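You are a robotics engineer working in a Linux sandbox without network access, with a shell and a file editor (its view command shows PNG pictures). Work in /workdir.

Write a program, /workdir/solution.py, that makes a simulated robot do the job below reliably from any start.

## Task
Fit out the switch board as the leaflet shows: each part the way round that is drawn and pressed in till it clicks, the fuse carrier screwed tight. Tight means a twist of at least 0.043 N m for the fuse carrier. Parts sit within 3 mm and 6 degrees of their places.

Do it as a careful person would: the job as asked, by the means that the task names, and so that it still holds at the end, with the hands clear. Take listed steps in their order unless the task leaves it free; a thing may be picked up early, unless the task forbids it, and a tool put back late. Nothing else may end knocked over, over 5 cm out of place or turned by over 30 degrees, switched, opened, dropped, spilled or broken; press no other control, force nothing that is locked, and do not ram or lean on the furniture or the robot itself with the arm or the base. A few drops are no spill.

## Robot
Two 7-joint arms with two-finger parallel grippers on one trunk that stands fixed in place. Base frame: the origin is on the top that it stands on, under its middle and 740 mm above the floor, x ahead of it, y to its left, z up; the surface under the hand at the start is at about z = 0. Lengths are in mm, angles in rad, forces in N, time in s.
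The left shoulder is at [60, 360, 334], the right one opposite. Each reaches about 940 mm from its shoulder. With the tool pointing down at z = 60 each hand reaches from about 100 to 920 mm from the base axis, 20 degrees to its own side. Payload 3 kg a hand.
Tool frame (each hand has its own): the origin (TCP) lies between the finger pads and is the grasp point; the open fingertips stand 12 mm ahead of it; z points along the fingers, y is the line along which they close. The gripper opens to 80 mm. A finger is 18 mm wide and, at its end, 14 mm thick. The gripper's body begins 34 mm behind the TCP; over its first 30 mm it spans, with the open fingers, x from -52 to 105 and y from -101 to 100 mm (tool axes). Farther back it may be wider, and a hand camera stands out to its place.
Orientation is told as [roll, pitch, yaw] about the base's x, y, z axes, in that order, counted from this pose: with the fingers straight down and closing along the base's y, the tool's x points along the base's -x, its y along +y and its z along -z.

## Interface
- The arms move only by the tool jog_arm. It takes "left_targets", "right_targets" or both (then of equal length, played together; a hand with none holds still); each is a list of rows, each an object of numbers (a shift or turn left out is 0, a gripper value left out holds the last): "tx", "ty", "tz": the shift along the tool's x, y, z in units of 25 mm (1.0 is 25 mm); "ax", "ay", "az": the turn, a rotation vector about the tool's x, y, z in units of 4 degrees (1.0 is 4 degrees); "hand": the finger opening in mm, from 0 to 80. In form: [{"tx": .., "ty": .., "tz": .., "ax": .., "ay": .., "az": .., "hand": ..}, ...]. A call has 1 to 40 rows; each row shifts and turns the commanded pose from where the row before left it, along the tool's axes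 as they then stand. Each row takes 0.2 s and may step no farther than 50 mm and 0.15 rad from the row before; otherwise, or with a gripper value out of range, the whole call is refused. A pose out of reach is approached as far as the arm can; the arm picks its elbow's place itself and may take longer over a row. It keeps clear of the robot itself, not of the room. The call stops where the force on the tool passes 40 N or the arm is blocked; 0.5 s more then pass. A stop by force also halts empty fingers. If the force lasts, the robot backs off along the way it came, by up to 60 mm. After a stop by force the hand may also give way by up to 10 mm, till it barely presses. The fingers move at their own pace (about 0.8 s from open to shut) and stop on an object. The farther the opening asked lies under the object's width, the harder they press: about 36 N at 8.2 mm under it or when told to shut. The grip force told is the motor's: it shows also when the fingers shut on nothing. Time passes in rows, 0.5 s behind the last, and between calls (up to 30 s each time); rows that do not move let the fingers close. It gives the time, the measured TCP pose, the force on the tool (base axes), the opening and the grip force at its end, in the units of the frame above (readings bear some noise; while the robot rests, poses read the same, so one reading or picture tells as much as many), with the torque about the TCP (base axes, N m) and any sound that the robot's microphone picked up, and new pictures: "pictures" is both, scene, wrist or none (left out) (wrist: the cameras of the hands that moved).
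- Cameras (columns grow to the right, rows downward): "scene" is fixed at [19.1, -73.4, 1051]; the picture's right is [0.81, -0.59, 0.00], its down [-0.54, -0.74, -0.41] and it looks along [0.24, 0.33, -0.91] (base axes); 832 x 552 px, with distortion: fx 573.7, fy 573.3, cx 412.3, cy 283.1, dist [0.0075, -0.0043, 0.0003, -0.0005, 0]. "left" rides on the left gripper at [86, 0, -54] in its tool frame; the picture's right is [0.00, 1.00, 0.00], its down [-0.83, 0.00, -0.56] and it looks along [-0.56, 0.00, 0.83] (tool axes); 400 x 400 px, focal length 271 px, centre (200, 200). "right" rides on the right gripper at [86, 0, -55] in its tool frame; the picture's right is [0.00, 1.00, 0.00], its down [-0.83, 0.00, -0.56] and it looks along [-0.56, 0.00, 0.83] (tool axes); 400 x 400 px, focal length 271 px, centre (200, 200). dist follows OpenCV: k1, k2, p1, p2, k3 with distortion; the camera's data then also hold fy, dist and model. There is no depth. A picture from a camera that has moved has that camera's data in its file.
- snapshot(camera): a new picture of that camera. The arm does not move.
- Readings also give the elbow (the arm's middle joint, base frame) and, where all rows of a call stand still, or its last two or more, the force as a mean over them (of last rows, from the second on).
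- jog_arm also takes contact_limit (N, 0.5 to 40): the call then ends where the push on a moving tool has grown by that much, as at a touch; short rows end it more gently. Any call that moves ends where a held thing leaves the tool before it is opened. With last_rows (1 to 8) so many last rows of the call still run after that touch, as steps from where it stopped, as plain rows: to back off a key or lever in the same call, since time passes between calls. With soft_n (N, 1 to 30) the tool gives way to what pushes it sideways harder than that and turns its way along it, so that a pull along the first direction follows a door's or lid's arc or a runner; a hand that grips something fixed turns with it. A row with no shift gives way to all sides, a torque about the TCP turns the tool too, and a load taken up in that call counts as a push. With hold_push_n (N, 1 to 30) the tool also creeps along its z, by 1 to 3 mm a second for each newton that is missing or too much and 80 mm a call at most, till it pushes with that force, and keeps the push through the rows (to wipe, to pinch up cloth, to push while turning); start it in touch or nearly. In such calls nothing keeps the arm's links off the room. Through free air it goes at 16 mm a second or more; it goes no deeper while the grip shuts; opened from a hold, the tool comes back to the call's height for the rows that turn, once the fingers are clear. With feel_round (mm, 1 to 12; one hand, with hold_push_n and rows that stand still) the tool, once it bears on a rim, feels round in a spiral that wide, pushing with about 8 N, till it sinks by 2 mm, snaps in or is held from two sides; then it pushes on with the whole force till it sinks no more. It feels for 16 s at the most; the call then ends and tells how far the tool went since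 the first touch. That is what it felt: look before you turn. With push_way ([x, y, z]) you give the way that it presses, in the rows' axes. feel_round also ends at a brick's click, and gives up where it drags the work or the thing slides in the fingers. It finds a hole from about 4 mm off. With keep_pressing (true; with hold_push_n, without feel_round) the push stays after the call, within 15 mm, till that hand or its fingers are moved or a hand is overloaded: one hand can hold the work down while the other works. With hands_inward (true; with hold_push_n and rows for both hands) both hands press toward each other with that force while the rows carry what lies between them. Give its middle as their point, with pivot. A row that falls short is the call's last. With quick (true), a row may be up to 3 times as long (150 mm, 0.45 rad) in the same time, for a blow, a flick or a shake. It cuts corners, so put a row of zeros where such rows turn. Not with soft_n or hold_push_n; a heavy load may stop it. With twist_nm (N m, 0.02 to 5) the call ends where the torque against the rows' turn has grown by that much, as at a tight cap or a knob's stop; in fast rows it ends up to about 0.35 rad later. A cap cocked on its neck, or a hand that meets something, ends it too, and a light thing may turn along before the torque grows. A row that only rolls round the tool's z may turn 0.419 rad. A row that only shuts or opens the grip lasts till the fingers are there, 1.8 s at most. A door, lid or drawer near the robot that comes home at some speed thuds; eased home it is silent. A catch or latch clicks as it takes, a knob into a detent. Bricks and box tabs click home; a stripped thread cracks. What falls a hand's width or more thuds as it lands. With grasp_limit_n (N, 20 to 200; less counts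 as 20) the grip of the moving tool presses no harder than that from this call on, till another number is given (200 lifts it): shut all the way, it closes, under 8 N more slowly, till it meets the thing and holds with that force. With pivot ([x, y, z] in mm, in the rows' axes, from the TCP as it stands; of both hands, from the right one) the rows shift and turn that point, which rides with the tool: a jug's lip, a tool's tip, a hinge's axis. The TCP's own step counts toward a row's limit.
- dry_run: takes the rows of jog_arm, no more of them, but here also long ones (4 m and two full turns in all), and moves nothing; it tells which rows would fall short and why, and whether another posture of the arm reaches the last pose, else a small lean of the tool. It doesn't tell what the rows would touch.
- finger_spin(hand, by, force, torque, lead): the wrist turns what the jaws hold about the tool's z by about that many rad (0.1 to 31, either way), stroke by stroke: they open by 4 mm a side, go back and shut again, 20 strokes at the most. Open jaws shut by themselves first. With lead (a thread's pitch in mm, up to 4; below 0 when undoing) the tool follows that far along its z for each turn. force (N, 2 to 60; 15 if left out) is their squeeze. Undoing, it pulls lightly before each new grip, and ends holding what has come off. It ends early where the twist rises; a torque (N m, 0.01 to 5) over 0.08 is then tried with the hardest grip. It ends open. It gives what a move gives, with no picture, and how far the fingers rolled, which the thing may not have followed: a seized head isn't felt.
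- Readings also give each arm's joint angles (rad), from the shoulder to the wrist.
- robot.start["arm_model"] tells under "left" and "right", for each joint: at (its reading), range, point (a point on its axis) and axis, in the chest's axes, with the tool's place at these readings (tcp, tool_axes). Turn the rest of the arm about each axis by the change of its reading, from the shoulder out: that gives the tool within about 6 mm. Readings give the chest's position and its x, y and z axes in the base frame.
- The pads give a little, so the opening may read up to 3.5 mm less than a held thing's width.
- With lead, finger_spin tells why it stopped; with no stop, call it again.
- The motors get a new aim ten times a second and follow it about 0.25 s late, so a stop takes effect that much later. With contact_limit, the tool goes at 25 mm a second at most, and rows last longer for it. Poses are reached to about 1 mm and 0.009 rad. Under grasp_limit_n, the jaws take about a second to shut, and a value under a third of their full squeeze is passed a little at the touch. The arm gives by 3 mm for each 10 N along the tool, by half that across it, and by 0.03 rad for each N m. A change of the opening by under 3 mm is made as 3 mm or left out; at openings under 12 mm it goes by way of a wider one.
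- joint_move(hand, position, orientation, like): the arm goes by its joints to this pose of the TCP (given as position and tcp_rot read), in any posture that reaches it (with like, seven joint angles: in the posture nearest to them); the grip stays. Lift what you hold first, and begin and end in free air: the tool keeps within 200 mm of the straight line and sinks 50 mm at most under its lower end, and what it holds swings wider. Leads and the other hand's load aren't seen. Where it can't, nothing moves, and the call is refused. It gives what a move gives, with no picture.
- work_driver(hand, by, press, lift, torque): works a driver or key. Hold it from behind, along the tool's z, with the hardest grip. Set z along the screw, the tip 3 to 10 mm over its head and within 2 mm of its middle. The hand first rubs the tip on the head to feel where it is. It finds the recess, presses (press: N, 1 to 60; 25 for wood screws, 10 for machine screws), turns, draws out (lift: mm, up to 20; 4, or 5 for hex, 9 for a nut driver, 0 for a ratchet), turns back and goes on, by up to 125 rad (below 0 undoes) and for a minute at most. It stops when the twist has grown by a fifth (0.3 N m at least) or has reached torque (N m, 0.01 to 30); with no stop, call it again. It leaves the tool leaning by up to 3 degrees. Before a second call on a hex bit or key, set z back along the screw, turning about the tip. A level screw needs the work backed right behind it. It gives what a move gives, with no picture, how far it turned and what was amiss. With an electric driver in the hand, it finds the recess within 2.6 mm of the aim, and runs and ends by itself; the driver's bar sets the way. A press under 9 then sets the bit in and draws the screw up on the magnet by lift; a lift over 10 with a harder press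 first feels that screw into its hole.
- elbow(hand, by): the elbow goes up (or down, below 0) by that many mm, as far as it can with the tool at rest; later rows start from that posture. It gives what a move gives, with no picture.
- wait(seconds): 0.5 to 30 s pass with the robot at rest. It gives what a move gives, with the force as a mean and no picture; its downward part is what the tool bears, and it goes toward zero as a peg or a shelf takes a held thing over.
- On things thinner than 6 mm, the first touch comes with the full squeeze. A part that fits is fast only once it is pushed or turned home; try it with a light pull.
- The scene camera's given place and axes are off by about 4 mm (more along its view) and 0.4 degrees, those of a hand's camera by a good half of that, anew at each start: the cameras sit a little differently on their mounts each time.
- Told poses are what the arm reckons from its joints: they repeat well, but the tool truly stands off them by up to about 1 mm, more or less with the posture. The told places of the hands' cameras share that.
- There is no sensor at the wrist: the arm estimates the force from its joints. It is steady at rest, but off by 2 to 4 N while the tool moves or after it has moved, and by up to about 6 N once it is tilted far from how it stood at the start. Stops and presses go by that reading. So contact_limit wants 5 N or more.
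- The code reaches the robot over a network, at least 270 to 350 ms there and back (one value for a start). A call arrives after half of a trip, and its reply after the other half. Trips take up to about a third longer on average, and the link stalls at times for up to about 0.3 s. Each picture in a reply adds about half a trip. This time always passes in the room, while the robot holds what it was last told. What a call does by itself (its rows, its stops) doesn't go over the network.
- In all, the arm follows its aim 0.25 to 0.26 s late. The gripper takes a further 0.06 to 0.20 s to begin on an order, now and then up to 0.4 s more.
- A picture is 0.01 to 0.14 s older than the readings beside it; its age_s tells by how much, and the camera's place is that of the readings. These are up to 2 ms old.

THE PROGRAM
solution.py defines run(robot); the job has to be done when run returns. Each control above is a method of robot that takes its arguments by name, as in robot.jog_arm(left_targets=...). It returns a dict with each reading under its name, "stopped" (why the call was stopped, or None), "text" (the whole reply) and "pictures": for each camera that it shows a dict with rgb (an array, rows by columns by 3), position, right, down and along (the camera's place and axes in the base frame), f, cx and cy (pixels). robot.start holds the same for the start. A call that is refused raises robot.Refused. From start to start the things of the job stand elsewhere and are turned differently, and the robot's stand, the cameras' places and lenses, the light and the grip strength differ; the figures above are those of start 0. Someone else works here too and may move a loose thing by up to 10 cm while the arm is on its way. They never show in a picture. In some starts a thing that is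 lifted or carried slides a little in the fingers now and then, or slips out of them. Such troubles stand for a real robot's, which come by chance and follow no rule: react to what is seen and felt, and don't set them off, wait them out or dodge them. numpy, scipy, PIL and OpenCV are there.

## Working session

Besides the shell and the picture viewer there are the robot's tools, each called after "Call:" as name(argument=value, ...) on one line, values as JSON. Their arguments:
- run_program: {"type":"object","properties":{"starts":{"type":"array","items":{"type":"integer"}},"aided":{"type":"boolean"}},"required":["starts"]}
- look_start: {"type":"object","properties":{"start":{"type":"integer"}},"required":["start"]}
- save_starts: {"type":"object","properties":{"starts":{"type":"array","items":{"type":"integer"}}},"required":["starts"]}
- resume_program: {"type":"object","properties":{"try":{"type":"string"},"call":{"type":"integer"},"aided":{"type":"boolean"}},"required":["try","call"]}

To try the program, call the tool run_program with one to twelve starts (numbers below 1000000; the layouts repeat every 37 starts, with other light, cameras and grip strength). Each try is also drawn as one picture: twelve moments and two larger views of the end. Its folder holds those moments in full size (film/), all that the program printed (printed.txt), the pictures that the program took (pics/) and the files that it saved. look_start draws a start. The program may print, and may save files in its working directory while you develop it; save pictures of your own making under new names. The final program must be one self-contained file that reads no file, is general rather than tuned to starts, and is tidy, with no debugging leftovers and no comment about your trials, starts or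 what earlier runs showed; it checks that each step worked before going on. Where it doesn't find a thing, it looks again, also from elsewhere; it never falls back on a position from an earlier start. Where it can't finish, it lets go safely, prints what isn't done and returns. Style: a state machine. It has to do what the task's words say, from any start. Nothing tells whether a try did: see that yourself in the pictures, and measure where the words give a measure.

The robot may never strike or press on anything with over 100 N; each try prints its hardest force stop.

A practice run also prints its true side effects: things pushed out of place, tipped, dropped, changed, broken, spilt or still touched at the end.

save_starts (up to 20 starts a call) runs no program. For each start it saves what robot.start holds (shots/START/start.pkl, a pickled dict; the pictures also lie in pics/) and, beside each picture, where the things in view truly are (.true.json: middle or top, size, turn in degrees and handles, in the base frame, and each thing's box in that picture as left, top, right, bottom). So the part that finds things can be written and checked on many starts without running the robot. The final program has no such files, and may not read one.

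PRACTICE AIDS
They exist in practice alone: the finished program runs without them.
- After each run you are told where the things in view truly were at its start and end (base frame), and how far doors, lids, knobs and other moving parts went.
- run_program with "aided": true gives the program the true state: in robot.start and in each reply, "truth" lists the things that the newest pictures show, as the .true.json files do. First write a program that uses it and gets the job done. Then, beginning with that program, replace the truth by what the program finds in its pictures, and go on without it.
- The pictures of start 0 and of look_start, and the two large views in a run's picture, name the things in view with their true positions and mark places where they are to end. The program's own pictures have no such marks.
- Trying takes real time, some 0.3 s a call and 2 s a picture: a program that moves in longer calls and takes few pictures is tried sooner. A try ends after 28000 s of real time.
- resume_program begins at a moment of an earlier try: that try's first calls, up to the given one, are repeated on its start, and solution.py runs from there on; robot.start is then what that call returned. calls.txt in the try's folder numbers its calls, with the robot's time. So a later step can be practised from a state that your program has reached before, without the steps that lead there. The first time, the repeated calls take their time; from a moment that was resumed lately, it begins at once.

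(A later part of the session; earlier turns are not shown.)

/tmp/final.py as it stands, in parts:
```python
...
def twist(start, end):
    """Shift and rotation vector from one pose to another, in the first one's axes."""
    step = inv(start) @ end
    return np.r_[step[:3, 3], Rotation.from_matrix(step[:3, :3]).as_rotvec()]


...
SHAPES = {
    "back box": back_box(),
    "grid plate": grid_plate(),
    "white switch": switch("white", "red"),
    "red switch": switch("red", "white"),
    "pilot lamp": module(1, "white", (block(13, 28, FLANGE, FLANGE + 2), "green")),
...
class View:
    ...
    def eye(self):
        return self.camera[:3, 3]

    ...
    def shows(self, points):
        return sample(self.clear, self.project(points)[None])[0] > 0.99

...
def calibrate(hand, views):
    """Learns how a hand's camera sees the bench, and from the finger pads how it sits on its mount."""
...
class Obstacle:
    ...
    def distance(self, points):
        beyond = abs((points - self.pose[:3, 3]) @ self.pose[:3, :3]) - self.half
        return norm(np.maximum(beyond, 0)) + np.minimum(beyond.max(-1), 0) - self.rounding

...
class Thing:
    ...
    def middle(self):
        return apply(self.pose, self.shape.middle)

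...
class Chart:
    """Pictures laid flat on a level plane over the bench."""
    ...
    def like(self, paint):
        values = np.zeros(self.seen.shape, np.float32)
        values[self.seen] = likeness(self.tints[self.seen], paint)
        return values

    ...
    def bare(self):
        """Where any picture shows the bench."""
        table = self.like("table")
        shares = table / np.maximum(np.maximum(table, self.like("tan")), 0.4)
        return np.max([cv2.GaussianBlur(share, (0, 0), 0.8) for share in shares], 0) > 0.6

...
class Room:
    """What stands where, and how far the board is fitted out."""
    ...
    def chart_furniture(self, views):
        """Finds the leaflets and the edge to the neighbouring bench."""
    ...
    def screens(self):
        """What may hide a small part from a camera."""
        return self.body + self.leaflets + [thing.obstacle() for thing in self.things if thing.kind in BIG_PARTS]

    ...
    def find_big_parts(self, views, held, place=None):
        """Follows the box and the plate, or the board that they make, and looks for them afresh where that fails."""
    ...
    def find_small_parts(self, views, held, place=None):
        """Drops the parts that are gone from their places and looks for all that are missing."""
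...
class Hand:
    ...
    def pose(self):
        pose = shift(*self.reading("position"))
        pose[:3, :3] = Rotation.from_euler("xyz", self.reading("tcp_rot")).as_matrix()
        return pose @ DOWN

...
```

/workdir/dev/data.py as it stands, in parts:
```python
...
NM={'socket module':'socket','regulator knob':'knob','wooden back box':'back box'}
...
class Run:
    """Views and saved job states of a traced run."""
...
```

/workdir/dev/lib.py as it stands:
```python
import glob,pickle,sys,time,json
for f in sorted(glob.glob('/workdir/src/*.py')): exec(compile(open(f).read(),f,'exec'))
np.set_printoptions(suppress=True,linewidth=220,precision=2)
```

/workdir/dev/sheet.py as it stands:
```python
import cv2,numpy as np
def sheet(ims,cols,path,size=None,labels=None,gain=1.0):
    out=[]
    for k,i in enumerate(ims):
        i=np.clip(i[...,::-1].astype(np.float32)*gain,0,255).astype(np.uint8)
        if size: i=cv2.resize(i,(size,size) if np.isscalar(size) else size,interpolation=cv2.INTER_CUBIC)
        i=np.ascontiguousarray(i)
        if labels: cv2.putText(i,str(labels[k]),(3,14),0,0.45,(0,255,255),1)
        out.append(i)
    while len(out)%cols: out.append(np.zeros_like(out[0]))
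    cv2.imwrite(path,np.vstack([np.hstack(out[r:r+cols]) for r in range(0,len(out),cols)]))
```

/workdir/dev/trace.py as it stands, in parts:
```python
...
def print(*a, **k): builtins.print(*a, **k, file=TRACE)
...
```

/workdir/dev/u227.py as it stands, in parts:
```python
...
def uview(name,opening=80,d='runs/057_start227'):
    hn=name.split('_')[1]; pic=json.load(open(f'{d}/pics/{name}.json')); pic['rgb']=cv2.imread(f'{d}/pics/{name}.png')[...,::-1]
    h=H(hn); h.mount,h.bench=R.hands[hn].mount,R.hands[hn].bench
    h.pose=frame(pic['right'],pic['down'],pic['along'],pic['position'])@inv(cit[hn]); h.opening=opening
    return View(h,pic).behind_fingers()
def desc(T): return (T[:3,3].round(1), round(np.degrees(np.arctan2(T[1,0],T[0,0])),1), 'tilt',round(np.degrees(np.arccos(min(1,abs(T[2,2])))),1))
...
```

View /tmp/a.png

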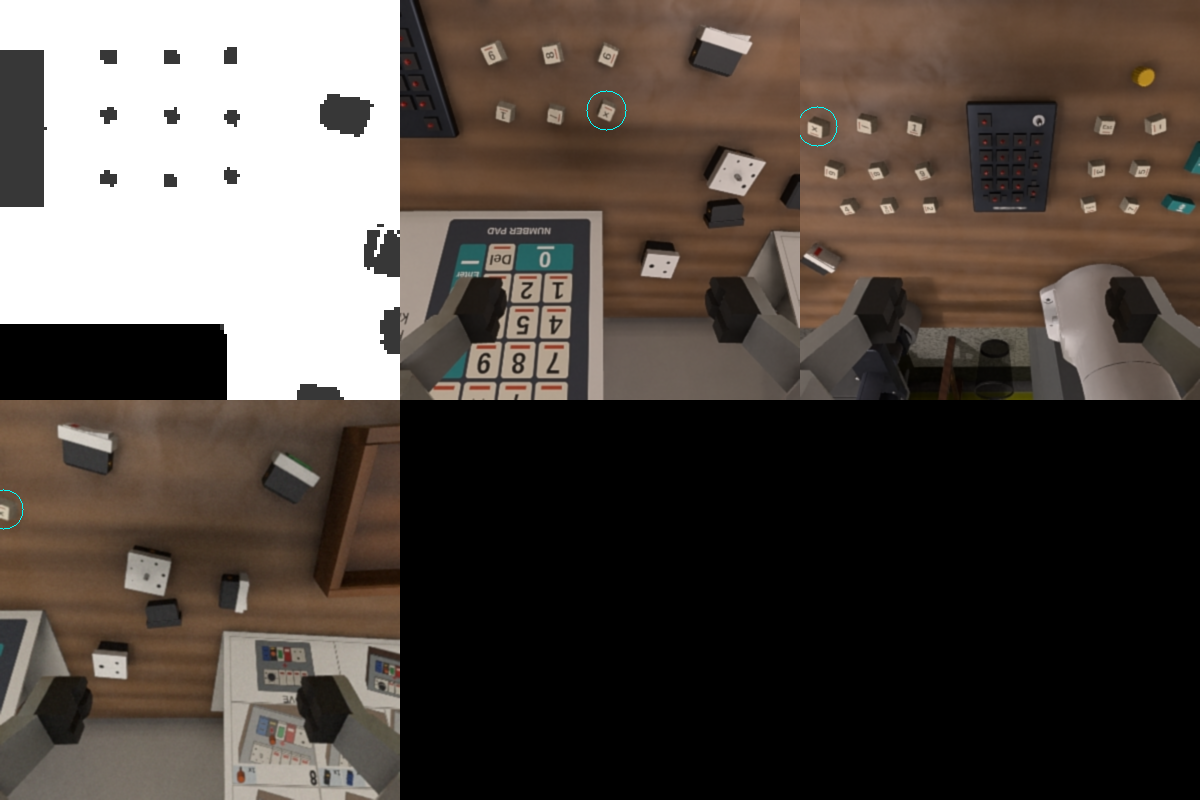

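```bash
cd /workdir && cat src/30_arm.py | sed -n '/^def finger_solids/,$p'; cat src/35_motion.py
```

```text
def clearance(centres, radii, obstacles, floor=0.0):
    """The least free space round each set of balls."""
    free = centres[..., 2] - radii - floor
    low, high = centres.reshape(-1, 3).min(0), centres.reshape(-1, 3).max(0)
    for obstacle in obstacles:
        if obstacle.distance((low + high) / 2) < norm(high - low) / 2 + radii.max() + 40:
            free = np.minimum(free, obstacle.distance(centres) - radii)
    return free.min(-1)


def ball_clearance(centres, radii, others, other_radii):
    squares = ((centres ** 2).sum(-1)[..., None] + (others ** 2).sum(-1)[..., None, :]
               - 2 * centres @ others.swapaxes(-1, -2))
    return (np.sqrt(np.maximum(squares, 0)) - radii[:, None] - other_radii).min((-1, -2))


def placed(poses, balls):
    return balls[:, :3] @ poses[..., :3, :3].swapaxes(-1, -2) + poses[..., None, :3, 3]


# ----------------------------------------------------------------------------
# Moving a hand
# ----------------------------------------------------------------------------

class Setback(Exception):
    """A step did not work; the state machine looks again, round a place if one is given, and plans anew."""

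    def __init__(self, message, place=None):
        super().__init__(message)
        self.place = place


class Missing(Setback):
    """A part is nowhere to be seen; the whole bench is searched again."""


TOUCH = 7.0
TWIST, LEAD = 0.06, 1.0
IN_FINGERS = (3, 0.4, 3, 0.01, 0.12, 0.01)


def rows_for(step, stride):
    """The rows of jog_arm that make a straight shift and an even turn."""
    count = min(int(max(norm(step[:3]) / stride, norm(step[3:]) / 0.1)) + 1, 40)
    shifts = Rotation.from_rotvec(-np.outer(np.arange(count), step[3:]) / count).apply(step[:3] / count)
    return [dict(zip(("tx", "ty", "tz", "ax", "ay", "az"), np.r_[s / 25, step[3:] / count / (4 * DEG)].tolist()))
            for s in shifts]


class Hand:
    """One arm with its gripper and camera."""

    OWN_BALLS = 5

    def __init__(self, name, arm, robot, readings, room):
        self.name, self.arm, self.robot, self.readings, self.room = name, arm, robot, readings, room
        self.side = np.sign(arm.shoulder[1])
        self.partner = None
        self.mount, self.bench = np.eye(4), None
        self.load, self.grip, self.width = None, None, 0.0
        self.sounds, self.snags, self.chance = "", [], np.random.default_rng(0)
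        self.parked = self.home(55 * DEG, 330, 450, 0.4) if self.side > 0 else self.home(-12 * DEG, 310, 450)

    def home(self, bearing, radius, height, shoulder=None):
        """An easy posture with the fingers down, if asked with the first joint near a given angle."""
        pose = shift(*self.arm.shoulder[:2], height) @ turn(Z, bearing) @ shift(radius) @ DOWN
        postures = self.arm.postures(pose[None])[0]
        costs = self.arm.strain(postures)
        return postures[np.nanargmin(costs if shoulder is None else costs + 2 * abs(postures[:, 0] - shoulder))]

    def reading(self, key):
        return np.array(self.readings[f"{self.name}_{key}"], float)

    @property
    def pose(self):
        pose = shift(*self.reading("position"))
        pose[:3, :3] = Rotation.from_euler("xyz", self.reading("tcp_rot")).as_matrix()
        return pose @ DOWN

    @property
    def joints(self):
        return self.reading("joint angles")

    @property
    def opening(self):
        return float(self.reading("gripper_width"))

    def balls(self):
        balls = hand_balls(self.opening)
        return balls if self.load is None else np.vstack([balls, load_balls(self.load.shape, self.grip)])

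    def call(self, control, **arguments):
        reply = getattr(self.robot, control)(**arguments)
        self.readings.update(reply)
        self.sounds += str(reply.get("heard", ""))
        return reply

    # Planning

    def body_clearance(self, joints, balls, obstacles, partner_joints):
        """Free space round the arm's links, and between this arm, its own shoulder and the other arm."""
        arm, other, own = self.arm, self.partner.arm, self.OWN_BALLS
        links = arm.balls(joints)
        hand = placed(arm.tool_poses(joints), balls)
        others = np.vstack([other.balls(partner_joints[None])[0],
                            placed(other.tool_poses(partner_joints[None])[0], ROUGH_HAND)])
        other_radii = np.r_[other.ball_radius, ROUGH_HAND[:, 3]]
        return np.min([clearance(links[:, own:], arm.ball_radius[own:], obstacles),
                       ball_clearance(hand, balls[:, 3], links[:, :own], arm.ball_radius[:own]) - 8,
                       ball_clearance(np.hstack([links, hand]), np.r_[arm.ball_radius, balls[:, 3]],
                                      others, other_radii) - 18], 0)

    def reach(self, paths, balls, ignore=(), wanted=8.0):
        """Cost and first posture for each short path of tool poses; inf where it can't be done."""
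        paths, obstacles = np.asarray(paths), self.room.obstacles(ignore)
        costs, postures = np.full(len(paths), np.inf), np.zeros((len(paths), 7))
        if not len(paths):
            return costs, postures
        free = clearance(placed(paths, balls), balls[:, 3], obstacles, floor=-wanted).min(1)
        free[(placed(paths, balls)[..., 2] - balls[:, 3]).min((1, 2)) < 0] = -1
        chosen = np.flatnonzero(free > 0)
        if not len(chosen):
            return costs, postures
        every = self.arm.postures(paths[chosen, 0])
        strain = self.arm.strain(every) + sum(3.0 * (abs(every - snag).max(-1) < 0.35) for snag in self.snags)
        family = (3 * np.arange(4)[:, None] + np.sign(np.round(self.arm.SWINGS / 0.7))).ravel()
        best = np.array([np.where(family == f, strain, np.inf).argmin(1) for f in np.unique(family)]).T
        row, column = np.nonzero(np.isfinite(np.take_along_axis(strain, best, 1)))
        path, first, cost = chosen[row], every[row, best[row, column]], strain[row, best[row, column]]
        joints = first
        for k in range(paths.shape[1]):
            if k and len(path):
                joints = self.arm.follow(joints, paths[path, k])
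                cost = np.maximum(cost, self.arm.strain(joints))
            path, first, joints, cost = (a[np.isfinite(cost)] for a in (path, first, joints, cost))
            if len(path) and k in (0, paths.shape[1] - 1):
                spare = self.body_clearance(joints, balls, obstacles, self.partner.parked)
                cost = cost + np.where(spare > 0, np.maximum(0, 1 - spare / 25) / 2, np.inf)
        cost = cost + 2 * np.maximum(0, 1 - free[path] / wanted) + 0.08 * abs(first - self.joints).max(1)
        for bump in self.room.bumps:
            near = inv(bump) @ paths[path, -1]
            cost += 2.0 * (norm(near[:, :3, 3]) < 15) * (abs(near[:, 1, 1]) > 0.9) * (near[:, 2, 2] > 0.93)
        for i in np.argsort(-cost):
            costs[path[i]], postures[path[i]] = cost[i], first[i]
        return costs, postures

    def headroom(self, joints):
        """For rows of joint angles: the tool's places, the free space round the arm and the hand's height."""
        poses, balls = self.arm.tool_poses(joints), self.balls()
        obstacles = self.room.obstacles() + [Obstacle(sheet.pose, sheet.half, 15) for sheet in self.room.leaflets]
        centres = placed(poses, balls)
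        free = np.minimum(clearance(centres, balls[:, 3], obstacles),
                          self.body_clearance(joints, balls, obstacles, self.partner.joints))
        return poses[:, :3, 3], free, (centres[..., 2] - balls[:, 3]).min(1)

    def leg_is_free(self, start, end):
        """Whether a straight move in joint space keeps clear, high and near the straight line."""
        share = np.linspace(0, 1, int(abs(end - start).max() / 0.06) + 3)[:, None]
        places, free, lowest = self.headroom(start + (end - start) * share)
        covered = share[:, 0] * abs(end - start).max()
        needed = np.minimum(min(free[0], 8.0) - 3 + 40 * covered, min(free[-1], 8.0) - 3 + 40 * covered[::-1])
        line = places[0] + (places[-1] - places[0]) * share
        return ((free >= np.minimum(needed, 24)).all() and lowest.min() > min(lowest[0], lowest[-1], 75) - 8
                and norm(places - line).max() < 150 and places[:, 2].min() > min(places[0, 2], places[-1, 2]) - 35)

    def waypoints(self, joints):
        """Postures above, behind and outside this one, by which a way may lead."""
        pose = self.arm.tool_poses(joints[None])[0]
        outward = pose[:3, 3] - self.arm.shoulder
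        bearing = np.arctan2(outward[1], outward[0])
        level = shift(*(np.clip(norm(outward[:2]), 380, 480) * unit(outward[:2]) - outward[:2]))
        poses = np.array([raised(pose, 70), raised(pose @ shift(z=-90), 70), raised(level @ pose, 60),
                          raised(level @ pose, 190)])
        every = self.arm.postures(poses)
        cost = self.arm.strain(every) + np.nan_to_num(norm(every - joints))
        points = [q[c.argmin()] for q, c in zip(every, cost) if np.isfinite(c.min())]
        wrist = np.clip(joints[6], self.arm.low[6] + 0.2, self.arm.high[6] - 0.2)
        homes = [np.r_[self.home(bearing, 400, height)[:6], wrist] for height in (220, 340)]
        return points + homes + [self.between(points[-1], homes[-1])] * bool(points)

    def between(self, start, end):
        """The posture midway between two, with the tool brought midway between their poses."""
        poses, middle = self.arm.tool_poses(np.array([start, end])), (start + end) / 2
        joints = self.arm.follow(middle[None], moved(poses[0], twist(*poses) / 2)[None])
        return joints[0] if np.isfinite(self.arm.strain(joints)[0]) else middle

    def in_the_open(self, joints):
        places, free, lowest = self.headroom(joints)
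        pointing_down = self.arm.tool_poses(joints)[:, 2, 2] < -0.4
        return (free > 22) & (lowest > 72) & (abs(places[:, 0] - 300) < 240) & (places[:, 2] < 560) & pointing_down

    def explore(self, start, goal, stops):
        """The postures of a way that is found by growing a tree from either end; none if the trees don't meet."""
        trees = [[[start]], [[goal]]]
        for attempt in range(900):
            own, other = trees[attempt % 2], trees[1 - attempt % 2]
            aim = self.chance.choice([*stops, *[other[-1][-1]] * 4]) + self.chance.normal(0, 0.4, 7)
            trail = min(own, key=lambda trail: norm(trail[-1] - aim))
            steps = unit(unit(aim - trail[-1]) + self.chance.normal(0, 0.25, (12, 7))) * 0.55
            joints = np.clip(trail[-1] + steps, self.arm.low + 0.07, self.arm.high - 0.07)
            joints = joints[self.in_the_open(joints)]
            if len(joints) and self.leg_is_free(trail[-1], joints[0]):
                own.append(trail + [joints[0]])
                link = min(other, key=lambda trail: norm(trail[-1] - joints[0]))
                if self.leg_is_free(joints[0], link[-1]):
                    return own[-1][1:] + link[1:]
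        return []

    def shortest_way(self, nodes):
        """The postures that lead from the first node to the second, or None."""
        trails, done = [(0.0, [0])], set()
        while trails:
            trails.sort(key=lambda trail: -trail[0] - abs(nodes[trail[1][-1]] - nodes[1]).max())
            length, trail = trails.pop()
            last = trail[-1]
            if last in done or (last and not self.leg_is_free(nodes[trail[-2]], nodes[last])):
                continue
            if last == 1:
                return [nodes[i] for i in trail[1:]]
            done.add(last)
            trails += [(length + 0.4 + abs(node - nodes[last]).max(), trail + [i])
                       for i, node in enumerate(nodes) if i not in done]
        return None

    def route(self, goal):
        start = self.joints
        if self.leg_is_free(start, goal):
            return [goal]
        stops = np.array([self.between(start, goal), self.home(0, 400, 380),
                          *self.waypoints(start), *self.waypoints(goal)])
        stops = list(stops[self.in_the_open(stops)])
        way = (self.shortest_way([start, goal, *stops])
               or self.shortest_way([start, goal, *self.explore(start, goal, stops)]))
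        if not way:
            raise Setback(f"the {self.name} arm has no free way")
        return way

    # Moving

    def travel(self, goal, pose=None):
        """Goes through free air to a posture, whose tool pose may be given exactly."""
        self.snags.append(goal)
        for joints in self.route(goal):
            self.swing(joints, pose if joints is goal else None)
        self.snags.pop()

    def swing(self, joints, pose=None, halvings=4):
        """One straight leg in joint space, in shorter pieces if the robot refuses it whole."""
        aim = self.arm.tool_poses(joints[None])[0] if pose is None else pose
        angles = Rotation.from_matrix((aim @ DOWN)[:3, :3]).as_euler("xyz")
        try:
            reply = self.call("joint_move", hand=self.name, position=aim[:3, 3].tolist(), orientation=angles.tolist(),
                              like=joints.tolist())
        except self.robot.Refused as refusal:
            if not halvings:
                self.relax()
                raise Setback(f"the {self.name} arm refused a move: {refusal}")
            self.swing((self.joints + joints) / 2, None, halvings - 1)
            return self.swing(joints, pose, halvings - 1)
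        self.check_load()
        if reply["stopped"]:
            raise Setback(f"the {self.name} arm was stopped: {reply['stopped']}", self.pose[:3, 3])

    def relax(self):
        """Brings the joints away from their ends."""
        joints = np.clip(self.joints, self.arm.low + 0.08, self.arm.high - 0.08)
        if abs(joints - self.joints).max() > 0.05:
            self.slide(self.arm.tool_poses(joints[None])[0], contact_limit=TOUCH)

    def park(self):
        if abs(self.parked - self.joints).max() > 0.2:
            self.travel(self.parked)

    def jog(self, rows, **options):
        return self.call("jog_arm", **{f"{self.name}_targets": rows}, **options)

    def slide(self, goal, stride=15.0, **options):
        """A short straight move; tells whether it got there."""
        self.jog(rows_for(twist(self.pose, goal), stride), **options)
        return gap(self.pose, goal) < 3.5

    def feel_to(self, goal, stride):
        """Moves till the hand is there or has been stopped twice by a touch; tells whether it got there."""
        return any(self.slide(goal, stride, contact_limit=TOUCH) for _ in range(2))

    def ease(self, goal, toward):
        """A short straight move that must touch nothing."""
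        arrived = self.feel_to(goal, 5.0)
        self.check_load()
        if not arrived:
            self.room.bumps.append(goal)
            raise Setback(f"the {self.name} hand touched something on its way to {toward}", goal[:3, 3])

    def settle(self, goal):
        """Takes up what a move has left over."""
        for _ in range(2):
            if gap(self.pose, goal) > 0.7:
                self.slide(goal)

    def lower(self, most):
        """Sinks till the load stands on something."""
        self.slide(raised(self.pose, -most), max(1.5, most / 30), contact_limit=5)

    def upright(self, point):
        """The pose at a point with the fingers straight down, turned as they are now."""
        closing = unit(self.pose[:3, 1] * (1, 1, 0))
        return frame(np.cross(closing, -Z), closing, -Z, point)

    def withdraw(self, distance):
        self.slide(self.pose @ shift(z=-distance))

    def press(self, limit, steps=16):
        """Pushes along the fingers, step by step, till something snaps in or the limit is reached, and eases off."""
        aim, force = self.pose, np.zeros(3)
        for _ in range(steps):
            if self.snapped or -force[2] > limit or norm(force) > 34:
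                break
            step = np.r_[np.clip(0.1 * force[:2], -0.6, 0.6), 3.0 if -force[2] < 15 else 1.5, 0, 0, 0]
            stopped = self.jog(rows_for(step, 5.0))["stopped"]
            aim, force = self.pose if stopped else moved(aim, step), self.reading("force") @ self.pose[:3, :3]
        self.jog(rows_for(twist(aim, self.pose), 5.0))

    def spin(self, angle):
        """Screws what lies between the fingers; tells how far it went and whether the twist rose to its measure."""
        reply = self.call("finger_spin", hand=self.name, by=angle, force=15.0, torque=TWIST,
                          lead=float(np.sign(angle)) * LEAD)
        return abs(reply["fingers rolled"]), "twist" in str(reply["stopped"])

    @property
    def snapped(self):
        return "snap" in self.sounds or "click" in self.sounds

    def set_fingers(self, opening, **options):
        if abs(opening - self.opening) > 1:
            self.jog([{"hand": float(opening)}], **options)

    # Holding

    def close_on(self, thing, width, slack=4.0):
        """Shuts the fingers and takes the thing as the load if they stop at its width."""
        if self.jog([{"hand": 0.0}])["stopped"] or not -slack < self.opening - width < 2.5:
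            found = self.opening
            self.room.bumps.append(self.pose)
            self.set_fingers(min(max(found, width) + 10, OPEN))
            raise Setback(f"the fingers met {found:.0f} mm where the {thing.kind} has {width:.0f}", thing.middle)
        closing = self.pose[:3, 1]
        if thing.kind in MODULES and self.opening < np.ptp(apply(thing.pose, thing.shape.corners) @ closing) - 3:
            thing.pose = squared(thing, closing)
        self.load, self.grip, self.width = thing, inv(self.pose) @ thing.pose, self.opening
        span = apply(self.grip, thing.shape.corners)[:, 1]
        self.grip[1, 3] -= (span.min() + span.max()) / 2 * (thing.kind not in ("back box", "board"))

    def check_load(self):
        """It is a setback if the load has left the fingers, also if they have caught it again by an edge."""
        if self.load is None or self.opening > max(self.width - 8, 2):
            return
        self.jog([{}] * 3)
        thing, self.width = self.load, self.opening
        if self.opening > 3 and thing.kind in SMALL_PARTS:
            thing.askew = True
            raise Setback(f"the {thing.kind} hangs by an edge")
        self.load = None
        self.room.fallen.add(thing.kind)
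        raise Setback(f"the {thing.kind} slipped out of the fingers", self.pose[:3, 3])

    def let_go(self, spare=10.0):
        self.set_fingers(min(self.opening + spare, OPEN))
        thing, self.load = self.load, None
        thing.pose = self.pose @ self.grip
        return thing

    # Looking

    def look(self):
        return View(self, self.robot.snapshot(camera=self.name)["pictures"][self.name]).behind_fingers()

    def measure_grip(self, view):
        """Finds how the load has shifted in the fingers and, if its face is in sight, which way round it is."""
        load = self.load

        def fitted(x, z, tilt):
            guess = view.tool @ shift(x, 0, z) @ turn(Y, tilt * DEG) @ self.grip
            return fit(load.shape, guess, [view], IN_FINGERS, view.tool, backdrop=None)

        pose, support = fitted(0, 0, 0)
        if support < 0.55 or norm(twist(view.tool @ self.grip, pose)[3:]) > 5 * DEG:
            slips = itertools.product((0, -4, 4), (0, -5, 5, 10), (0, -8, 8, -17, 17))
            pose, support = max((fitted(*slip) for slip in slips),
                                key=lambda result: result[1] - 0.3 * norm(twist(result[0], pose)[3:]))
        if support < 0.35:
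            return False
        load.pose = pose
        if self.grip[2, 2] < -0.7:
            self.room.read_face(load, view)
        self.grip = inv(view.tool) @ load.pose
        return True

    def behind_load(self, view):
        if self.load is None:
            return view
        return view.behind(*[apply(view.tool @ self.grip, points) for points, _ in self.load.shape.solids])
```

```bash
cd /workdir && grep -n "def load_balls" -B3 -A14 src/30_arm.py; sed -n 1,60p src/10_parts.py; cat dev/lay.py; cat dev/plan1.py
```

```text
48-ROUGH_HAND = np.array([(0, y, -60, 50) for y in (-65, 0, 65)] + [(75, 0, -62, 38), (0, 0, -150, 65), (0, 0, 0, 35)])
49-
50-
51:def load_balls(shape, pose):
52-    """Balls that roughly fill a held thing."""
53-    radius = min((shape.high - shape.low).min() / 2, 10.0)
54-    spans = [np.linspace(a + radius, b - radius, int((b - a) / 24) + 2) for a, b in zip(shape.low, shape.high)]
55-    centres = apply(pose, np.unique(list(itertools.product(*spans)), axis=0))
56-    return np.c_[centres, np.full(len(centres), radius)]
57-
58-
59-class Kinematics:
60-    """One seven-joint arm, built from the model that the robot tells."""
61-
62-    SWINGS = np.r_[0, np.outer([0.04, 0.1, *np.arange(0.2, 3.1, 0.13)], [1, -1]).ravel()]
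63-
64-    def __init__(self, model, chest):
65-        self.at = np.array(model["at"])
# ----------------------------------------------------------------------------
# Shapes of the parts. A part's z points out of the board, its y the way of the
# plate's arrow. The origin lies in the face on which the part comes to rest.
# ----------------------------------------------------------------------------

def prism(outline, z0, z1):
    return np.array([(x, y, z) for z in (z0, z1) for x, y in outline], float)


def block(width, length, z0, z1, x=0.0, y=0.0):
    corners = itertools.product((x - width / 2, x + width / 2), (y - length / 2, y + length / 2))
    return prism(list(corners), z0, z1)


def disc(diameter, z0, z1, x=0.0, y=0.0, sides=16):
    angles = np.arange(sides) * 2 * np.pi / sides
    return prism(np.c_[x + diameter / 2 * np.cos(angles), y + diameter / 2 * np.sin(angles)], z0, z1)


class Shape:
    """A union of coloured convex solids, with points sampled along its edges."""

    def __init__(self, solids, spacing=2.0):
        self.solids = solids
        self.colours = np.array([colour for _, colour in solids] + ["table"])
        self.corners = np.vstack([points for points, _ in solids])
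        self.low, self.high = self.corners.min(0), self.corners.max(0)
        self.middle = (self.low + self.high) / 2
        hulls = [ConvexHull(points) for points, _ in solids]
        large = [(solid, hull.volume) for solid, hull in zip(solids, hulls) if hull.volume > 2500]
        self.bulk = np.array([point for (points, _), _ in large for point in points])
        self.telltales = {paint: 0.12 * volume ** (2 / 3) for (_, paint), volume in large}
        planes = [np.unique(hull.equations.round(5) + 0.0, axis=0) for hull in hulls]
        self.first = np.cumsum([0] + [len(p) for p in planes[:-1]])
        self.planes = np.vstack(planes)
        self.owner = np.repeat(np.arange(len(solids)), [len(p) for p in planes])
        self.edges = self.sample_edges(hulls, spacing)

    def sample_edges(self, hulls, spacing):
        """Rows of point, tangent and the two faces' normals; seams are left out."""
        rows, covered = [], 0.5
        for hull in hulls:
            for i, j in np.ndindex(hull.neighbors.shape):
                n1, n2 = hull.equations[[i, hull.neighbors[i, j]], :3]
                a, b = hull.points[np.delete(hull.simplices[i], j)]
                if i < hull.neighbors[i, j] and n1 @ n2 < 0.9999 and norm(b - a) > 0.3:
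                    count, covered = divmod(covered + norm(b - a) / spacing, 1)
                    rows += [np.r_[a + (b - a) * (k + 0.5) / count, unit(b - a), n1, n2] for k in range(int(count))]
        rows = np.array(rows).reshape(-1, 4, 3)
        point, _, n1, n2 = rows.transpose(1, 0, 2)
        own = self.colour_at(point - 0.02 * (n1 + n2))
        beside = [self.colour_at(point + 0.02 * way) for way in (n1 - n2, n2 - n1)]
        return rows[(beside[0] != own) & (beside[1] != own)]

    def colour_at(self, points):
        depth = np.maximum.reduceat(points @ self.planes[:, :3].T + self.planes[:, 3], self.first, axis=1)
        return self.colours[np.where(depth.min(1) < 0, depth.argmin(1), -1)]

    def cast(self, eye, rays):
        """How many ray lengths from the eye each ray meets the shape, and the colour and normal there."""
exec(open('dev/data.py').read())
class Fake:
    Refused=RuntimeError
    def __init__(s,start): s.start=start
def layout(s):
    T={}
    for f in glob.glob(f'shots/{s}/pics/*.true.json'):
        d=json.load(open(f)); d=d if isinstance(d,list) else d.get('things',d)
        for t in d: T[(t['name'],tuple(round(x) for x in t['centre']))]=t
    job=Job(Fake(pickle.load(open(f'shots/{s}/start.pkl','rb')))); room=job.room; room.leaflets=[]
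    for t in T.values():
        t.setdefault('tilt',0)
        if NM.get(t['name'],t['name']) in SHAPES and abs(t['centre'][2])<30:
            n,p=true_pose(t); room.things.append(Thing(n,rested(SHAPES[n],p,t['centre'])))
        elif abs(t['centre'][2]-133)<3: room.leaflets.append(leaflet(shift(*t['centre'][:2])@turn(Z,(t['yaw']+90)*DEG)@shift(-97)))
    ys=[t.middle[1]+(110 if t.kind in BIG_PARTS else 45) for t in room.things]
    room.edge=max(max(ys),545); room.neighbour=Obstacle.between((0,room.edge+85,0),(725,2000,115))
    room.base=next(t for t in room.things if t.kind=='back box')
    for h in job.hands: put(h,h.parked)
    return job
def put(h,q):
    P=h.arm.tool_poses(q[None])[0]; h.readings[h.name+'_joint angles']=q; h.readings[h.name+'_position']=P[:3,3]; h.readings[h.name+'_tcp_rot']=Rotation.from_matrix((P@DOWN)[:3,:3]).as_euler('xyz')
exec(open('dev/lay.py').read())
def simulate(job,s):
    room=job.room; P=job.planner; out=[]; t0=time.time(); n=0
    while room.steps and n<30:
        step=room.steps[0]; parts=[t for t in room.things if t.kind==step.kind]
        if parts:
            way=P.preparation() if room.done<2 else NO_WAY; tag='P' if way else ''
            way=way or P.next_way(parts); th=way.thing or parts[0]
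            txt='%s%s%s%s %.1f'%(tag,'B'*bool(way.spare),th.kind.split()[-1][:4],tuple(th.middle[:2].round().astype(int).tolist()),way.cost)
            if way and way.purpose is State.SET_DOWN:
                room.things.remove(th)
                poses,later=P.destinations(th,th.pose,way.spare); c,_=P.grasp_costs(way.hand,th,poses,[way.grip]*len(poses),way.width)
                th.pose=poses[(c+later).argmin()]; n+=1; room.things.append(th)
                out.append(txt+('>%d,%d'%tuple(th.middle[:2]) if th is room.base else '')); continue
            room.things.remove(th)
            if way.cost>3.5: out.append(txt+'!!'*(not way))
        room.done+=1; room.base.kind='board'; room.base.shape=board(STEPS[:room.done])
    print(s,' '.join(out).replace(', ',','),'%.0fs'%(time.time()-t0),flush=True)
for s in sys.argv[1:]:
    if '_' in s:
        R=Run(s); job=R.job(min(k[0] for k in R.saves if k[1]=='CHOOSE'),'CHOOSE'); job.planner.site=None
    else: job=layout(int(s))
    simulate(job,s)
```

```bash
cd /workdir && sed -n 24,92p runs/057_start227/calls.txt | awk '{printf "%s:%s:%s ", $1,$2,substr($4,1,4)}'; cat > /tmp/t.py <<'EOF'
__name__='x'
exec(open('dev/u227.py').read())
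n='043_right 046_right 052_right 061_right 066_left 071_right 073_right 077_right 079_right 096_right 098_right 106_right'.split()
for a in n: print(a,desc(uview(a).tool))
ims=[cv2.putText(cv2.imread(f'runs/057_start227/pics/{a}.png'),a,(5,20),0,0.6,(0,255,255),2) for a in n]
cv2.imwrite('/tmp/a.png',np.vstack([np.hstack(ims[i:i+4]) for i in (0,4,8)]))
EOF
python3 /tmp/t.py
```

```text
24:53.1:snap 25:55.8:join 26:58.3:join 27:58.7:snap 28:92.6:join 29:96.2:join 30:98.5:join 31:100.6:join 32:102.1:jog_ 33:102.5:snap 34:105.6:jog_ 35:105.9:snap 36:108.0:jog_ 37:110.0:jog_ 38:111.9:jog_ 39:114.9:join 40:115.2:snap 41:119.7:jog_ 42:121.9:jog_ 43:123.1:jog_ 44:125.0:jog_ 45:148.3:join 46:149.7:jog_ 47:150.1:snap 48:154.0:join 49:156.5:join 50:162.2:join 51:162.6:snap 52:168.7:join 53:171.5:join 54:174.4:join 55:174.8:snap 56:177.1:join 57:177.7:snap 58:205.2:join 59:205.6:snap 60:208.6:jog_ 61:209.0:snap 62:211.0:jog_ 63:212.5:jog_ 64:215.2:jog_ 65:227.1:join 66:229.7:join 67:234.1:jog_ 68:235.6:jog_ 69:237.3:jog_ 70:238.5:jog_ 71:240.4:jog_ 72:248.9:join 73:252.3:join 74:254.1:jog_ 75:254.4:snap 76:257.7:jog_ 77:258.1:snap 78:260.4:jog_ 79:262.4:jog_ 80:264.2:jog_ 81:266.3:join 82:268.6:join 83:270.5:join 84:270.9:snap 85:275.4:jog_ 86:277.4:jog_ 87:278.6:jog_ 88:280.5:jog_ 89:291.6:join 90:295.2:join 91:296.7:jog_ 92:297.0:snap 043_right (array([298.8, 108.9,  86.9]), np.float64(-104.5), 'tilt', np.float64(0.2))
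046_right (array([298.9, 109.1,  41.2]), np.float64(-104.0), 'tilt', np.float64(0.1))
052_right (array([279.6, 240.5,  87.3]), np.float64(-164.1), 'tilt', np.float64(0.6))
061_right (array([360.8, 356.7, 112.2]), np.float64(-176.9), 'tilt', np.float64(0.3))
066_left (array([389.2, 498.8, 178.4]), np.float64(60.2), 'tilt', np.float64(19.9))
071_right (array([324.3, 386.5, 178.6]), np.float64(-120.0), 'tilt', np.float64(20.0))
073_right (array([356.3, 377.5, 178.5]), np.float64(-90.3), 'tilt', np.float64(20.2))
077_right (array([418.7, 342.7, 112.4]), np.float64(0.1), 'tilt', np.float64(0.1))
079_right (array([417.5, 342.3,  66.5]), np.float64(0.1), 'tilt', np.float64(0.5))
096_right (array([556.1,  94.8,  95.8]), np.float64(-37.3), 'tilt', np.float64(15.7))
098_right (array([566.3,  86.5,  51. ]), np.float64(-36.9), 'tilt', np.float64(15.7))
106_right (array([414.5, -88.3,  95.4]), np.float64(-37.4), 'tilt', np.float64(15.7))
```

View /tmp/a.png

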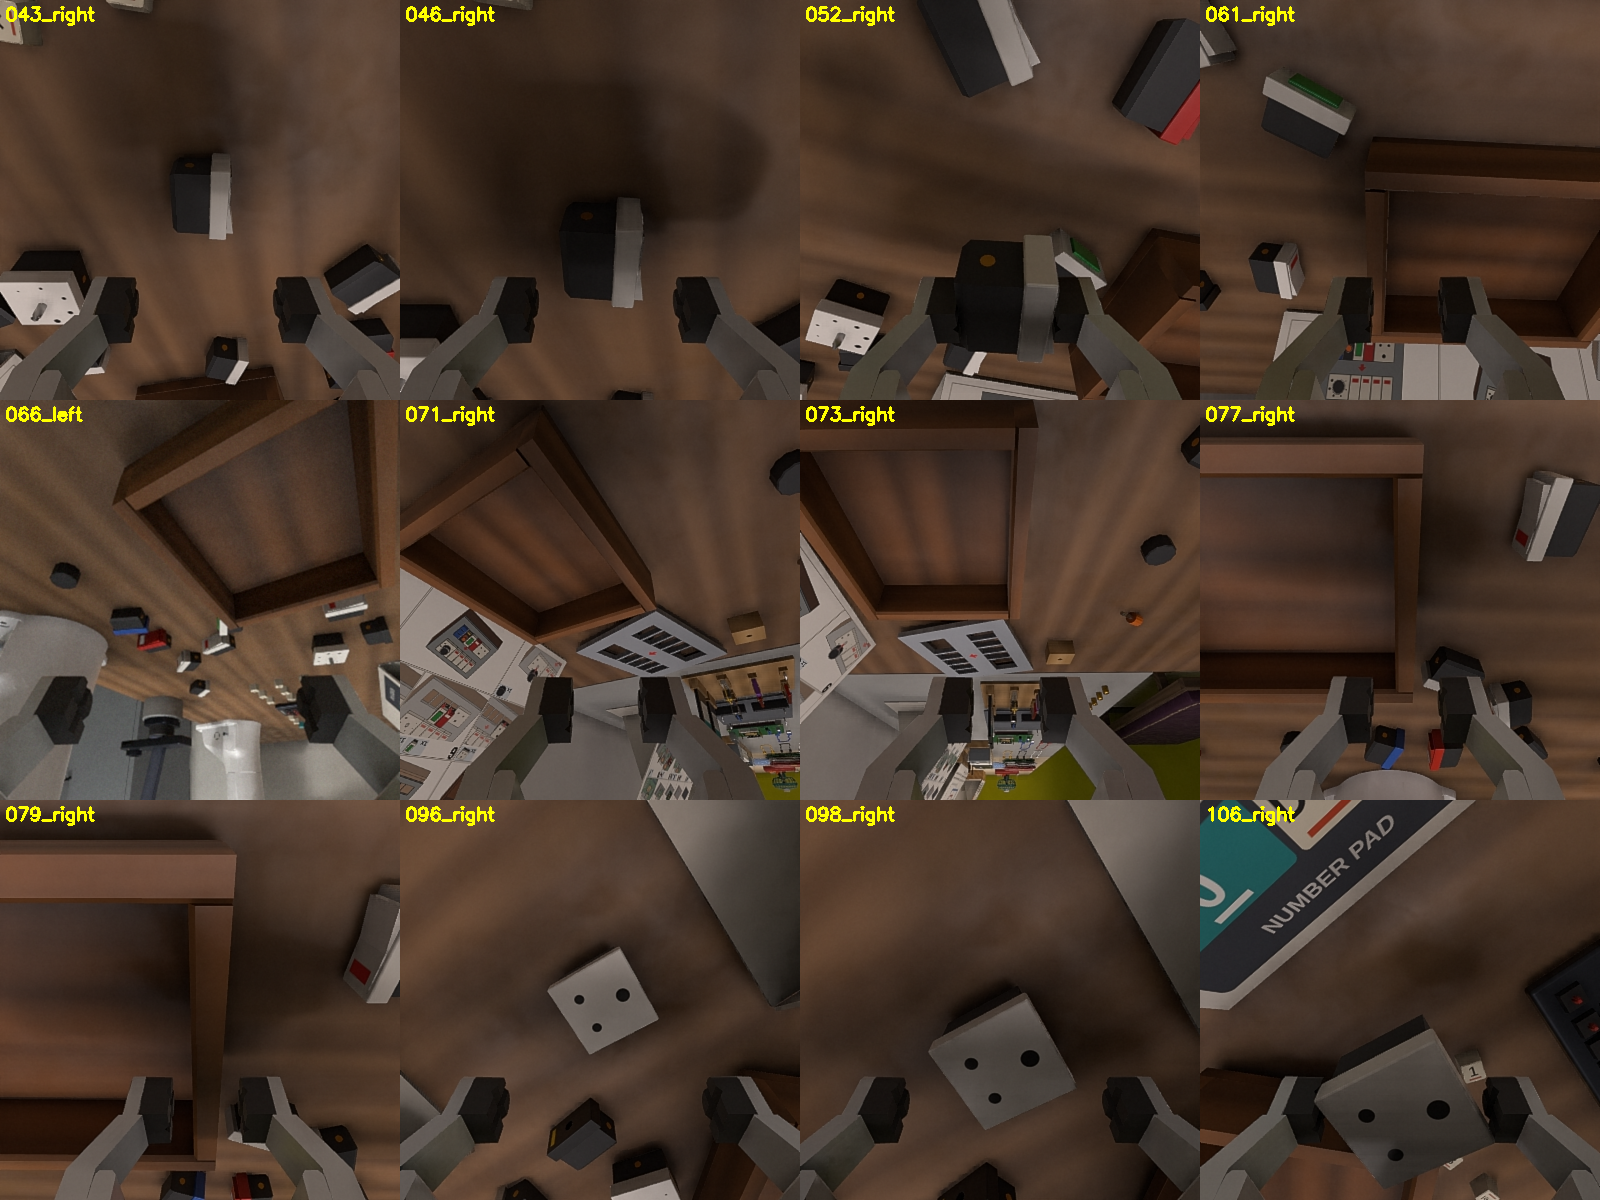

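```bash
cd /workdir && cat > /tmp/t.py <<'EOF'
__name__='x'
exec(open('dev/u227.py').read())
names='006_right 009_right 012_right 014_right 018_left 021_left 023_left 026_left 029_left 031_left 035_left'.split()
vs=[uview(n) for n in names]
for hn in ('right','left'):
    own=[v for v in vs if v.hand.name==hn]; h=own[0].hand; m0,b0=h.mount,h.bench
    for v in own: v.hand=h
    calibrate(h,own); print(hn,twist(np.eye(4),m0)*[1,1,1,57,57,57],twist(np.eye(4),h.mount)*[1,1,1,57,57,57],b0,h.bench)
room=Room([(60,360,334),(60,-360,334)],(0,0,1100))
room.find_big_parts(vs,[]); room.chart_furniture(vs); room.clutter=room.find_small_parts(vs,[])
print([(t.kind,t.middle[:2].round().tolist()) for t in room.things])
print([(c.pose[:2,3].round().tolist(),c.half[:2].round().tolist()) for c in room.clutter])
ch=Chart(vs,10.0,room.screens()); bare=ch.bare()
sl=np.s_[int((200+30)/3):int((560+30)/3), int((-200+500)/3):int((160+500)/3)]
im=np.uint8(bare*200+ch.known*55)[sl]
ims=[cv2.cvtColor(cv2.resize(im,(400,400),interpolation=0),8)]
table=ch.like('table'); shares=table/np.maximum(np.maximum(table,ch.like('tan')),.4)
for v,s,seen in zip(vs,shares,ch.seen):
    if v.shows(np.array([[356,5,7.],[302,7,7]])).any():
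        ims.append(cv2.resize(np.uint8(np.stack([s*255,s*255,np.maximum(s,1-seen)*255],-1))[sl],(400,400),interpolation=0))
while len(ims)%3: ims.append(0*ims[0])
cv2.imwrite('/tmp/a.png',np.vstack([np.hstack(ims[i:i+3]) for i in range(0,len(ims),3)])[...,::-1])
EOF
python3 /tmp/t.py
```

```text
right [-2.04 -0.72 -3.32 -0.01 -0.   -0.03] [-2.04 -0.71 -3.32 -0.01 -0.   -0.03] [ 4.46  0.29 -0.24] [ 4.46  0.29 -0.24]
left [ 1.84  0.09  0.22 -0.03  0.09  0.17] [ 1.84  0.09  0.22 -0.03  0.09  0.16] [ 4.44  0.25 -0.25] [ 4.43  0.25 -0.25]
[('back box', [356.0, 442.0]), ('grid plate', [402.0, 686.0]), ('fan regulator', [422.0, 153.0]), ('socket', [571.0, 83.0]), ('fuse stand', [263.0, 686.0]), ('fuse holder', [490.0, 164.0]), ('white switch', [458.0, 256.0]), ('pilot lamp', [324.0, 301.0]), ('white switch', [202.0, 210.0]), ('white switch', [299.0, 109.0]), ('charging port', [205.0, 365.0]), ('red switch', [198.0, 298.0]), ('white switch', [150.0, 78.0]), ('knob', [204.0, 465.0]), ('fuse carrier', [185.0, 585.0])]
[([252.0, -432.0], [26.0, 14.0]), ([244.0, -370.0], [10.0, 10.0]), ([246.0, -316.0], [10.0, 8.0]), ([312.0, -210.0], [71.0, 48.0]), ([248.0, -104.0], [8.0, 6.0]), ([248.0, -47.0], [8.0, 6.0]), ([246.0, 6.0], [6.0, 8.0]), ([300.0, -368.0], [11.0, 8.0]), ([300.0, -316.0], [10.0, 8.0]), ([300.0, -102.0], [6.0, 5.0]), ([302.0, -47.0], [5.0, 6.0]), ([302.0, 7.0], [5.0, 6.0]), ([316.0, -426.0], [10.0, 18.0]), ([357.0, -370.0], [10.0, 8.0]), ([356.0, -312.0], [10.0, 6.0]), ([356.0, 6.0], [6.0, 6.0]), ([357.0, -104.0], [8.0, 5.0]), ([358.0, -48.0], [6.0, 6.0]), ([387.0, -428.0], [14.0, 20.0]), ([406.0, -340.0], [12.0, 10.0]), ([612.0, 80.0], [18.0, 8.0])]
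```

View /tmp/a.png

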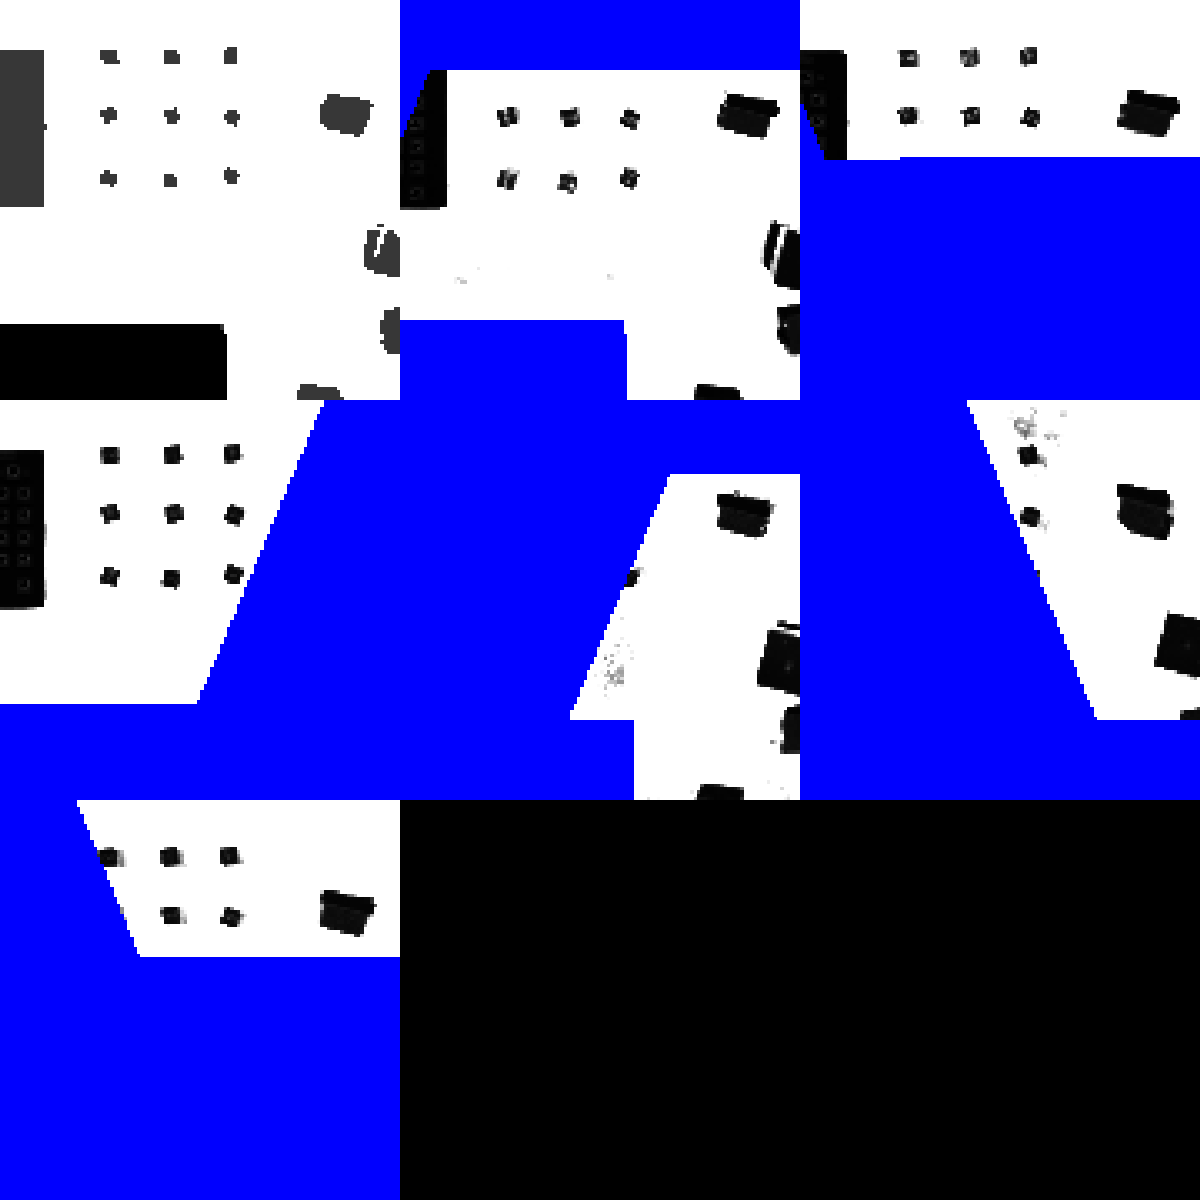

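```bash
cd /workdir && cat > dev/caps.py <<'EOF'
"""live clutter lists against the true key caps"""
exec(open('dev/data.py').read())
for a in sys.argv[1:]:
  for d in sorted(glob.glob(f'runs/{a}*')):
    R=Run(d.split('/')[-1]); T={}
    ch=[k[0] for k in R.saves if k[1]=='FETCH']
    if not ch: continue
    job=R.job(min(ch),'FETCH')
    for r in R.looks.values():
        for t in r['truth'] or []:
            if NM.get(t['name'],t['name']) not in SHAPES and t['centre'][2]<40 and -360<t['centre'][1]<job.room.edge: T[t['name'],tuple(round(c) for c in t['centre'])]=t
    miss=[k for k,t in T.items() if min(o.distance(np.array(t['centre'])) for o in job.room.clutter)>3]
    print(d[5:],'foreign',len(T),'clutter',len(job.room.clutter),'missed',miss)
EOF
python3 dev/caps.py 058 054 053 048
```

```text
058_start227 foreign 7 clutter 21 missed []
054_start168 foreign 4 clutter 10 missed []
054_start169 foreign 4 clutter 12 missed []
054_start171 foreign 3 clutter 9 missed []
054_start172 foreign 3 clutter 12 missed []
054_start173 foreign 4 clutter 12 missed []
054_start174 foreign 3 clutter 9 missed []
054_start175 foreign 6 clutter 16 missed []
054_start176 foreign 4 clutter 12 missed []
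054_start177 foreign 3 clutter 10 missed []
054_start178 foreign 7 clutter 20 missed [('key cap', (303, 6, 7))]
054_start180 foreign 4 clutter 13 missed []
054_start181 foreign 4 clutter 10 missed []
053_start148 foreign 6 clutter 12 missed []
053_start150 foreign 4 clutter 20 missed []
053_start151 foreign 4 clutter 12 missed []
053_start153 foreign 9 clutter 21 missed []
053_start154 foreign 8 clutter 24 missed []
053_start156 foreign 5 clutter 18 missed []
053_start157 foreign 7 clutter 20 missed []
053_start163 foreign 5 clutter 15 missed []
053_start164 foreign 5 clutter 16 missed []
053_start165 foreign 5 clutter 15 missed []
053_start167 foreign 9 clutter 20 missed []
053_start168 foreign 4 clutter 11 missed []
048_start149 foreign 3 clutter 14 missed []
048_start152 foreign 5 clutter 11 missed []
048_start155 foreign 3 clutter 8 missed []
048_start158 foreign 4 clutter 12 missed []
048_start159 foreign 3 clutter 11 missed []
048_start160 foreign 4 clutter 15 missed []
048_start161 foreign 5 clutter 14 missed [('key cap', (316, -299, 7))]
048_start162 foreign 3 clutter 18 missed []
048_start166 foreign 7 clutter 21 missed []
048_start170 foreign 4 clutter 17 missed []
048_start68 foreign 4 clutter 16 missed []
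048_start72 foreign 3 clutter 11 missed []
```

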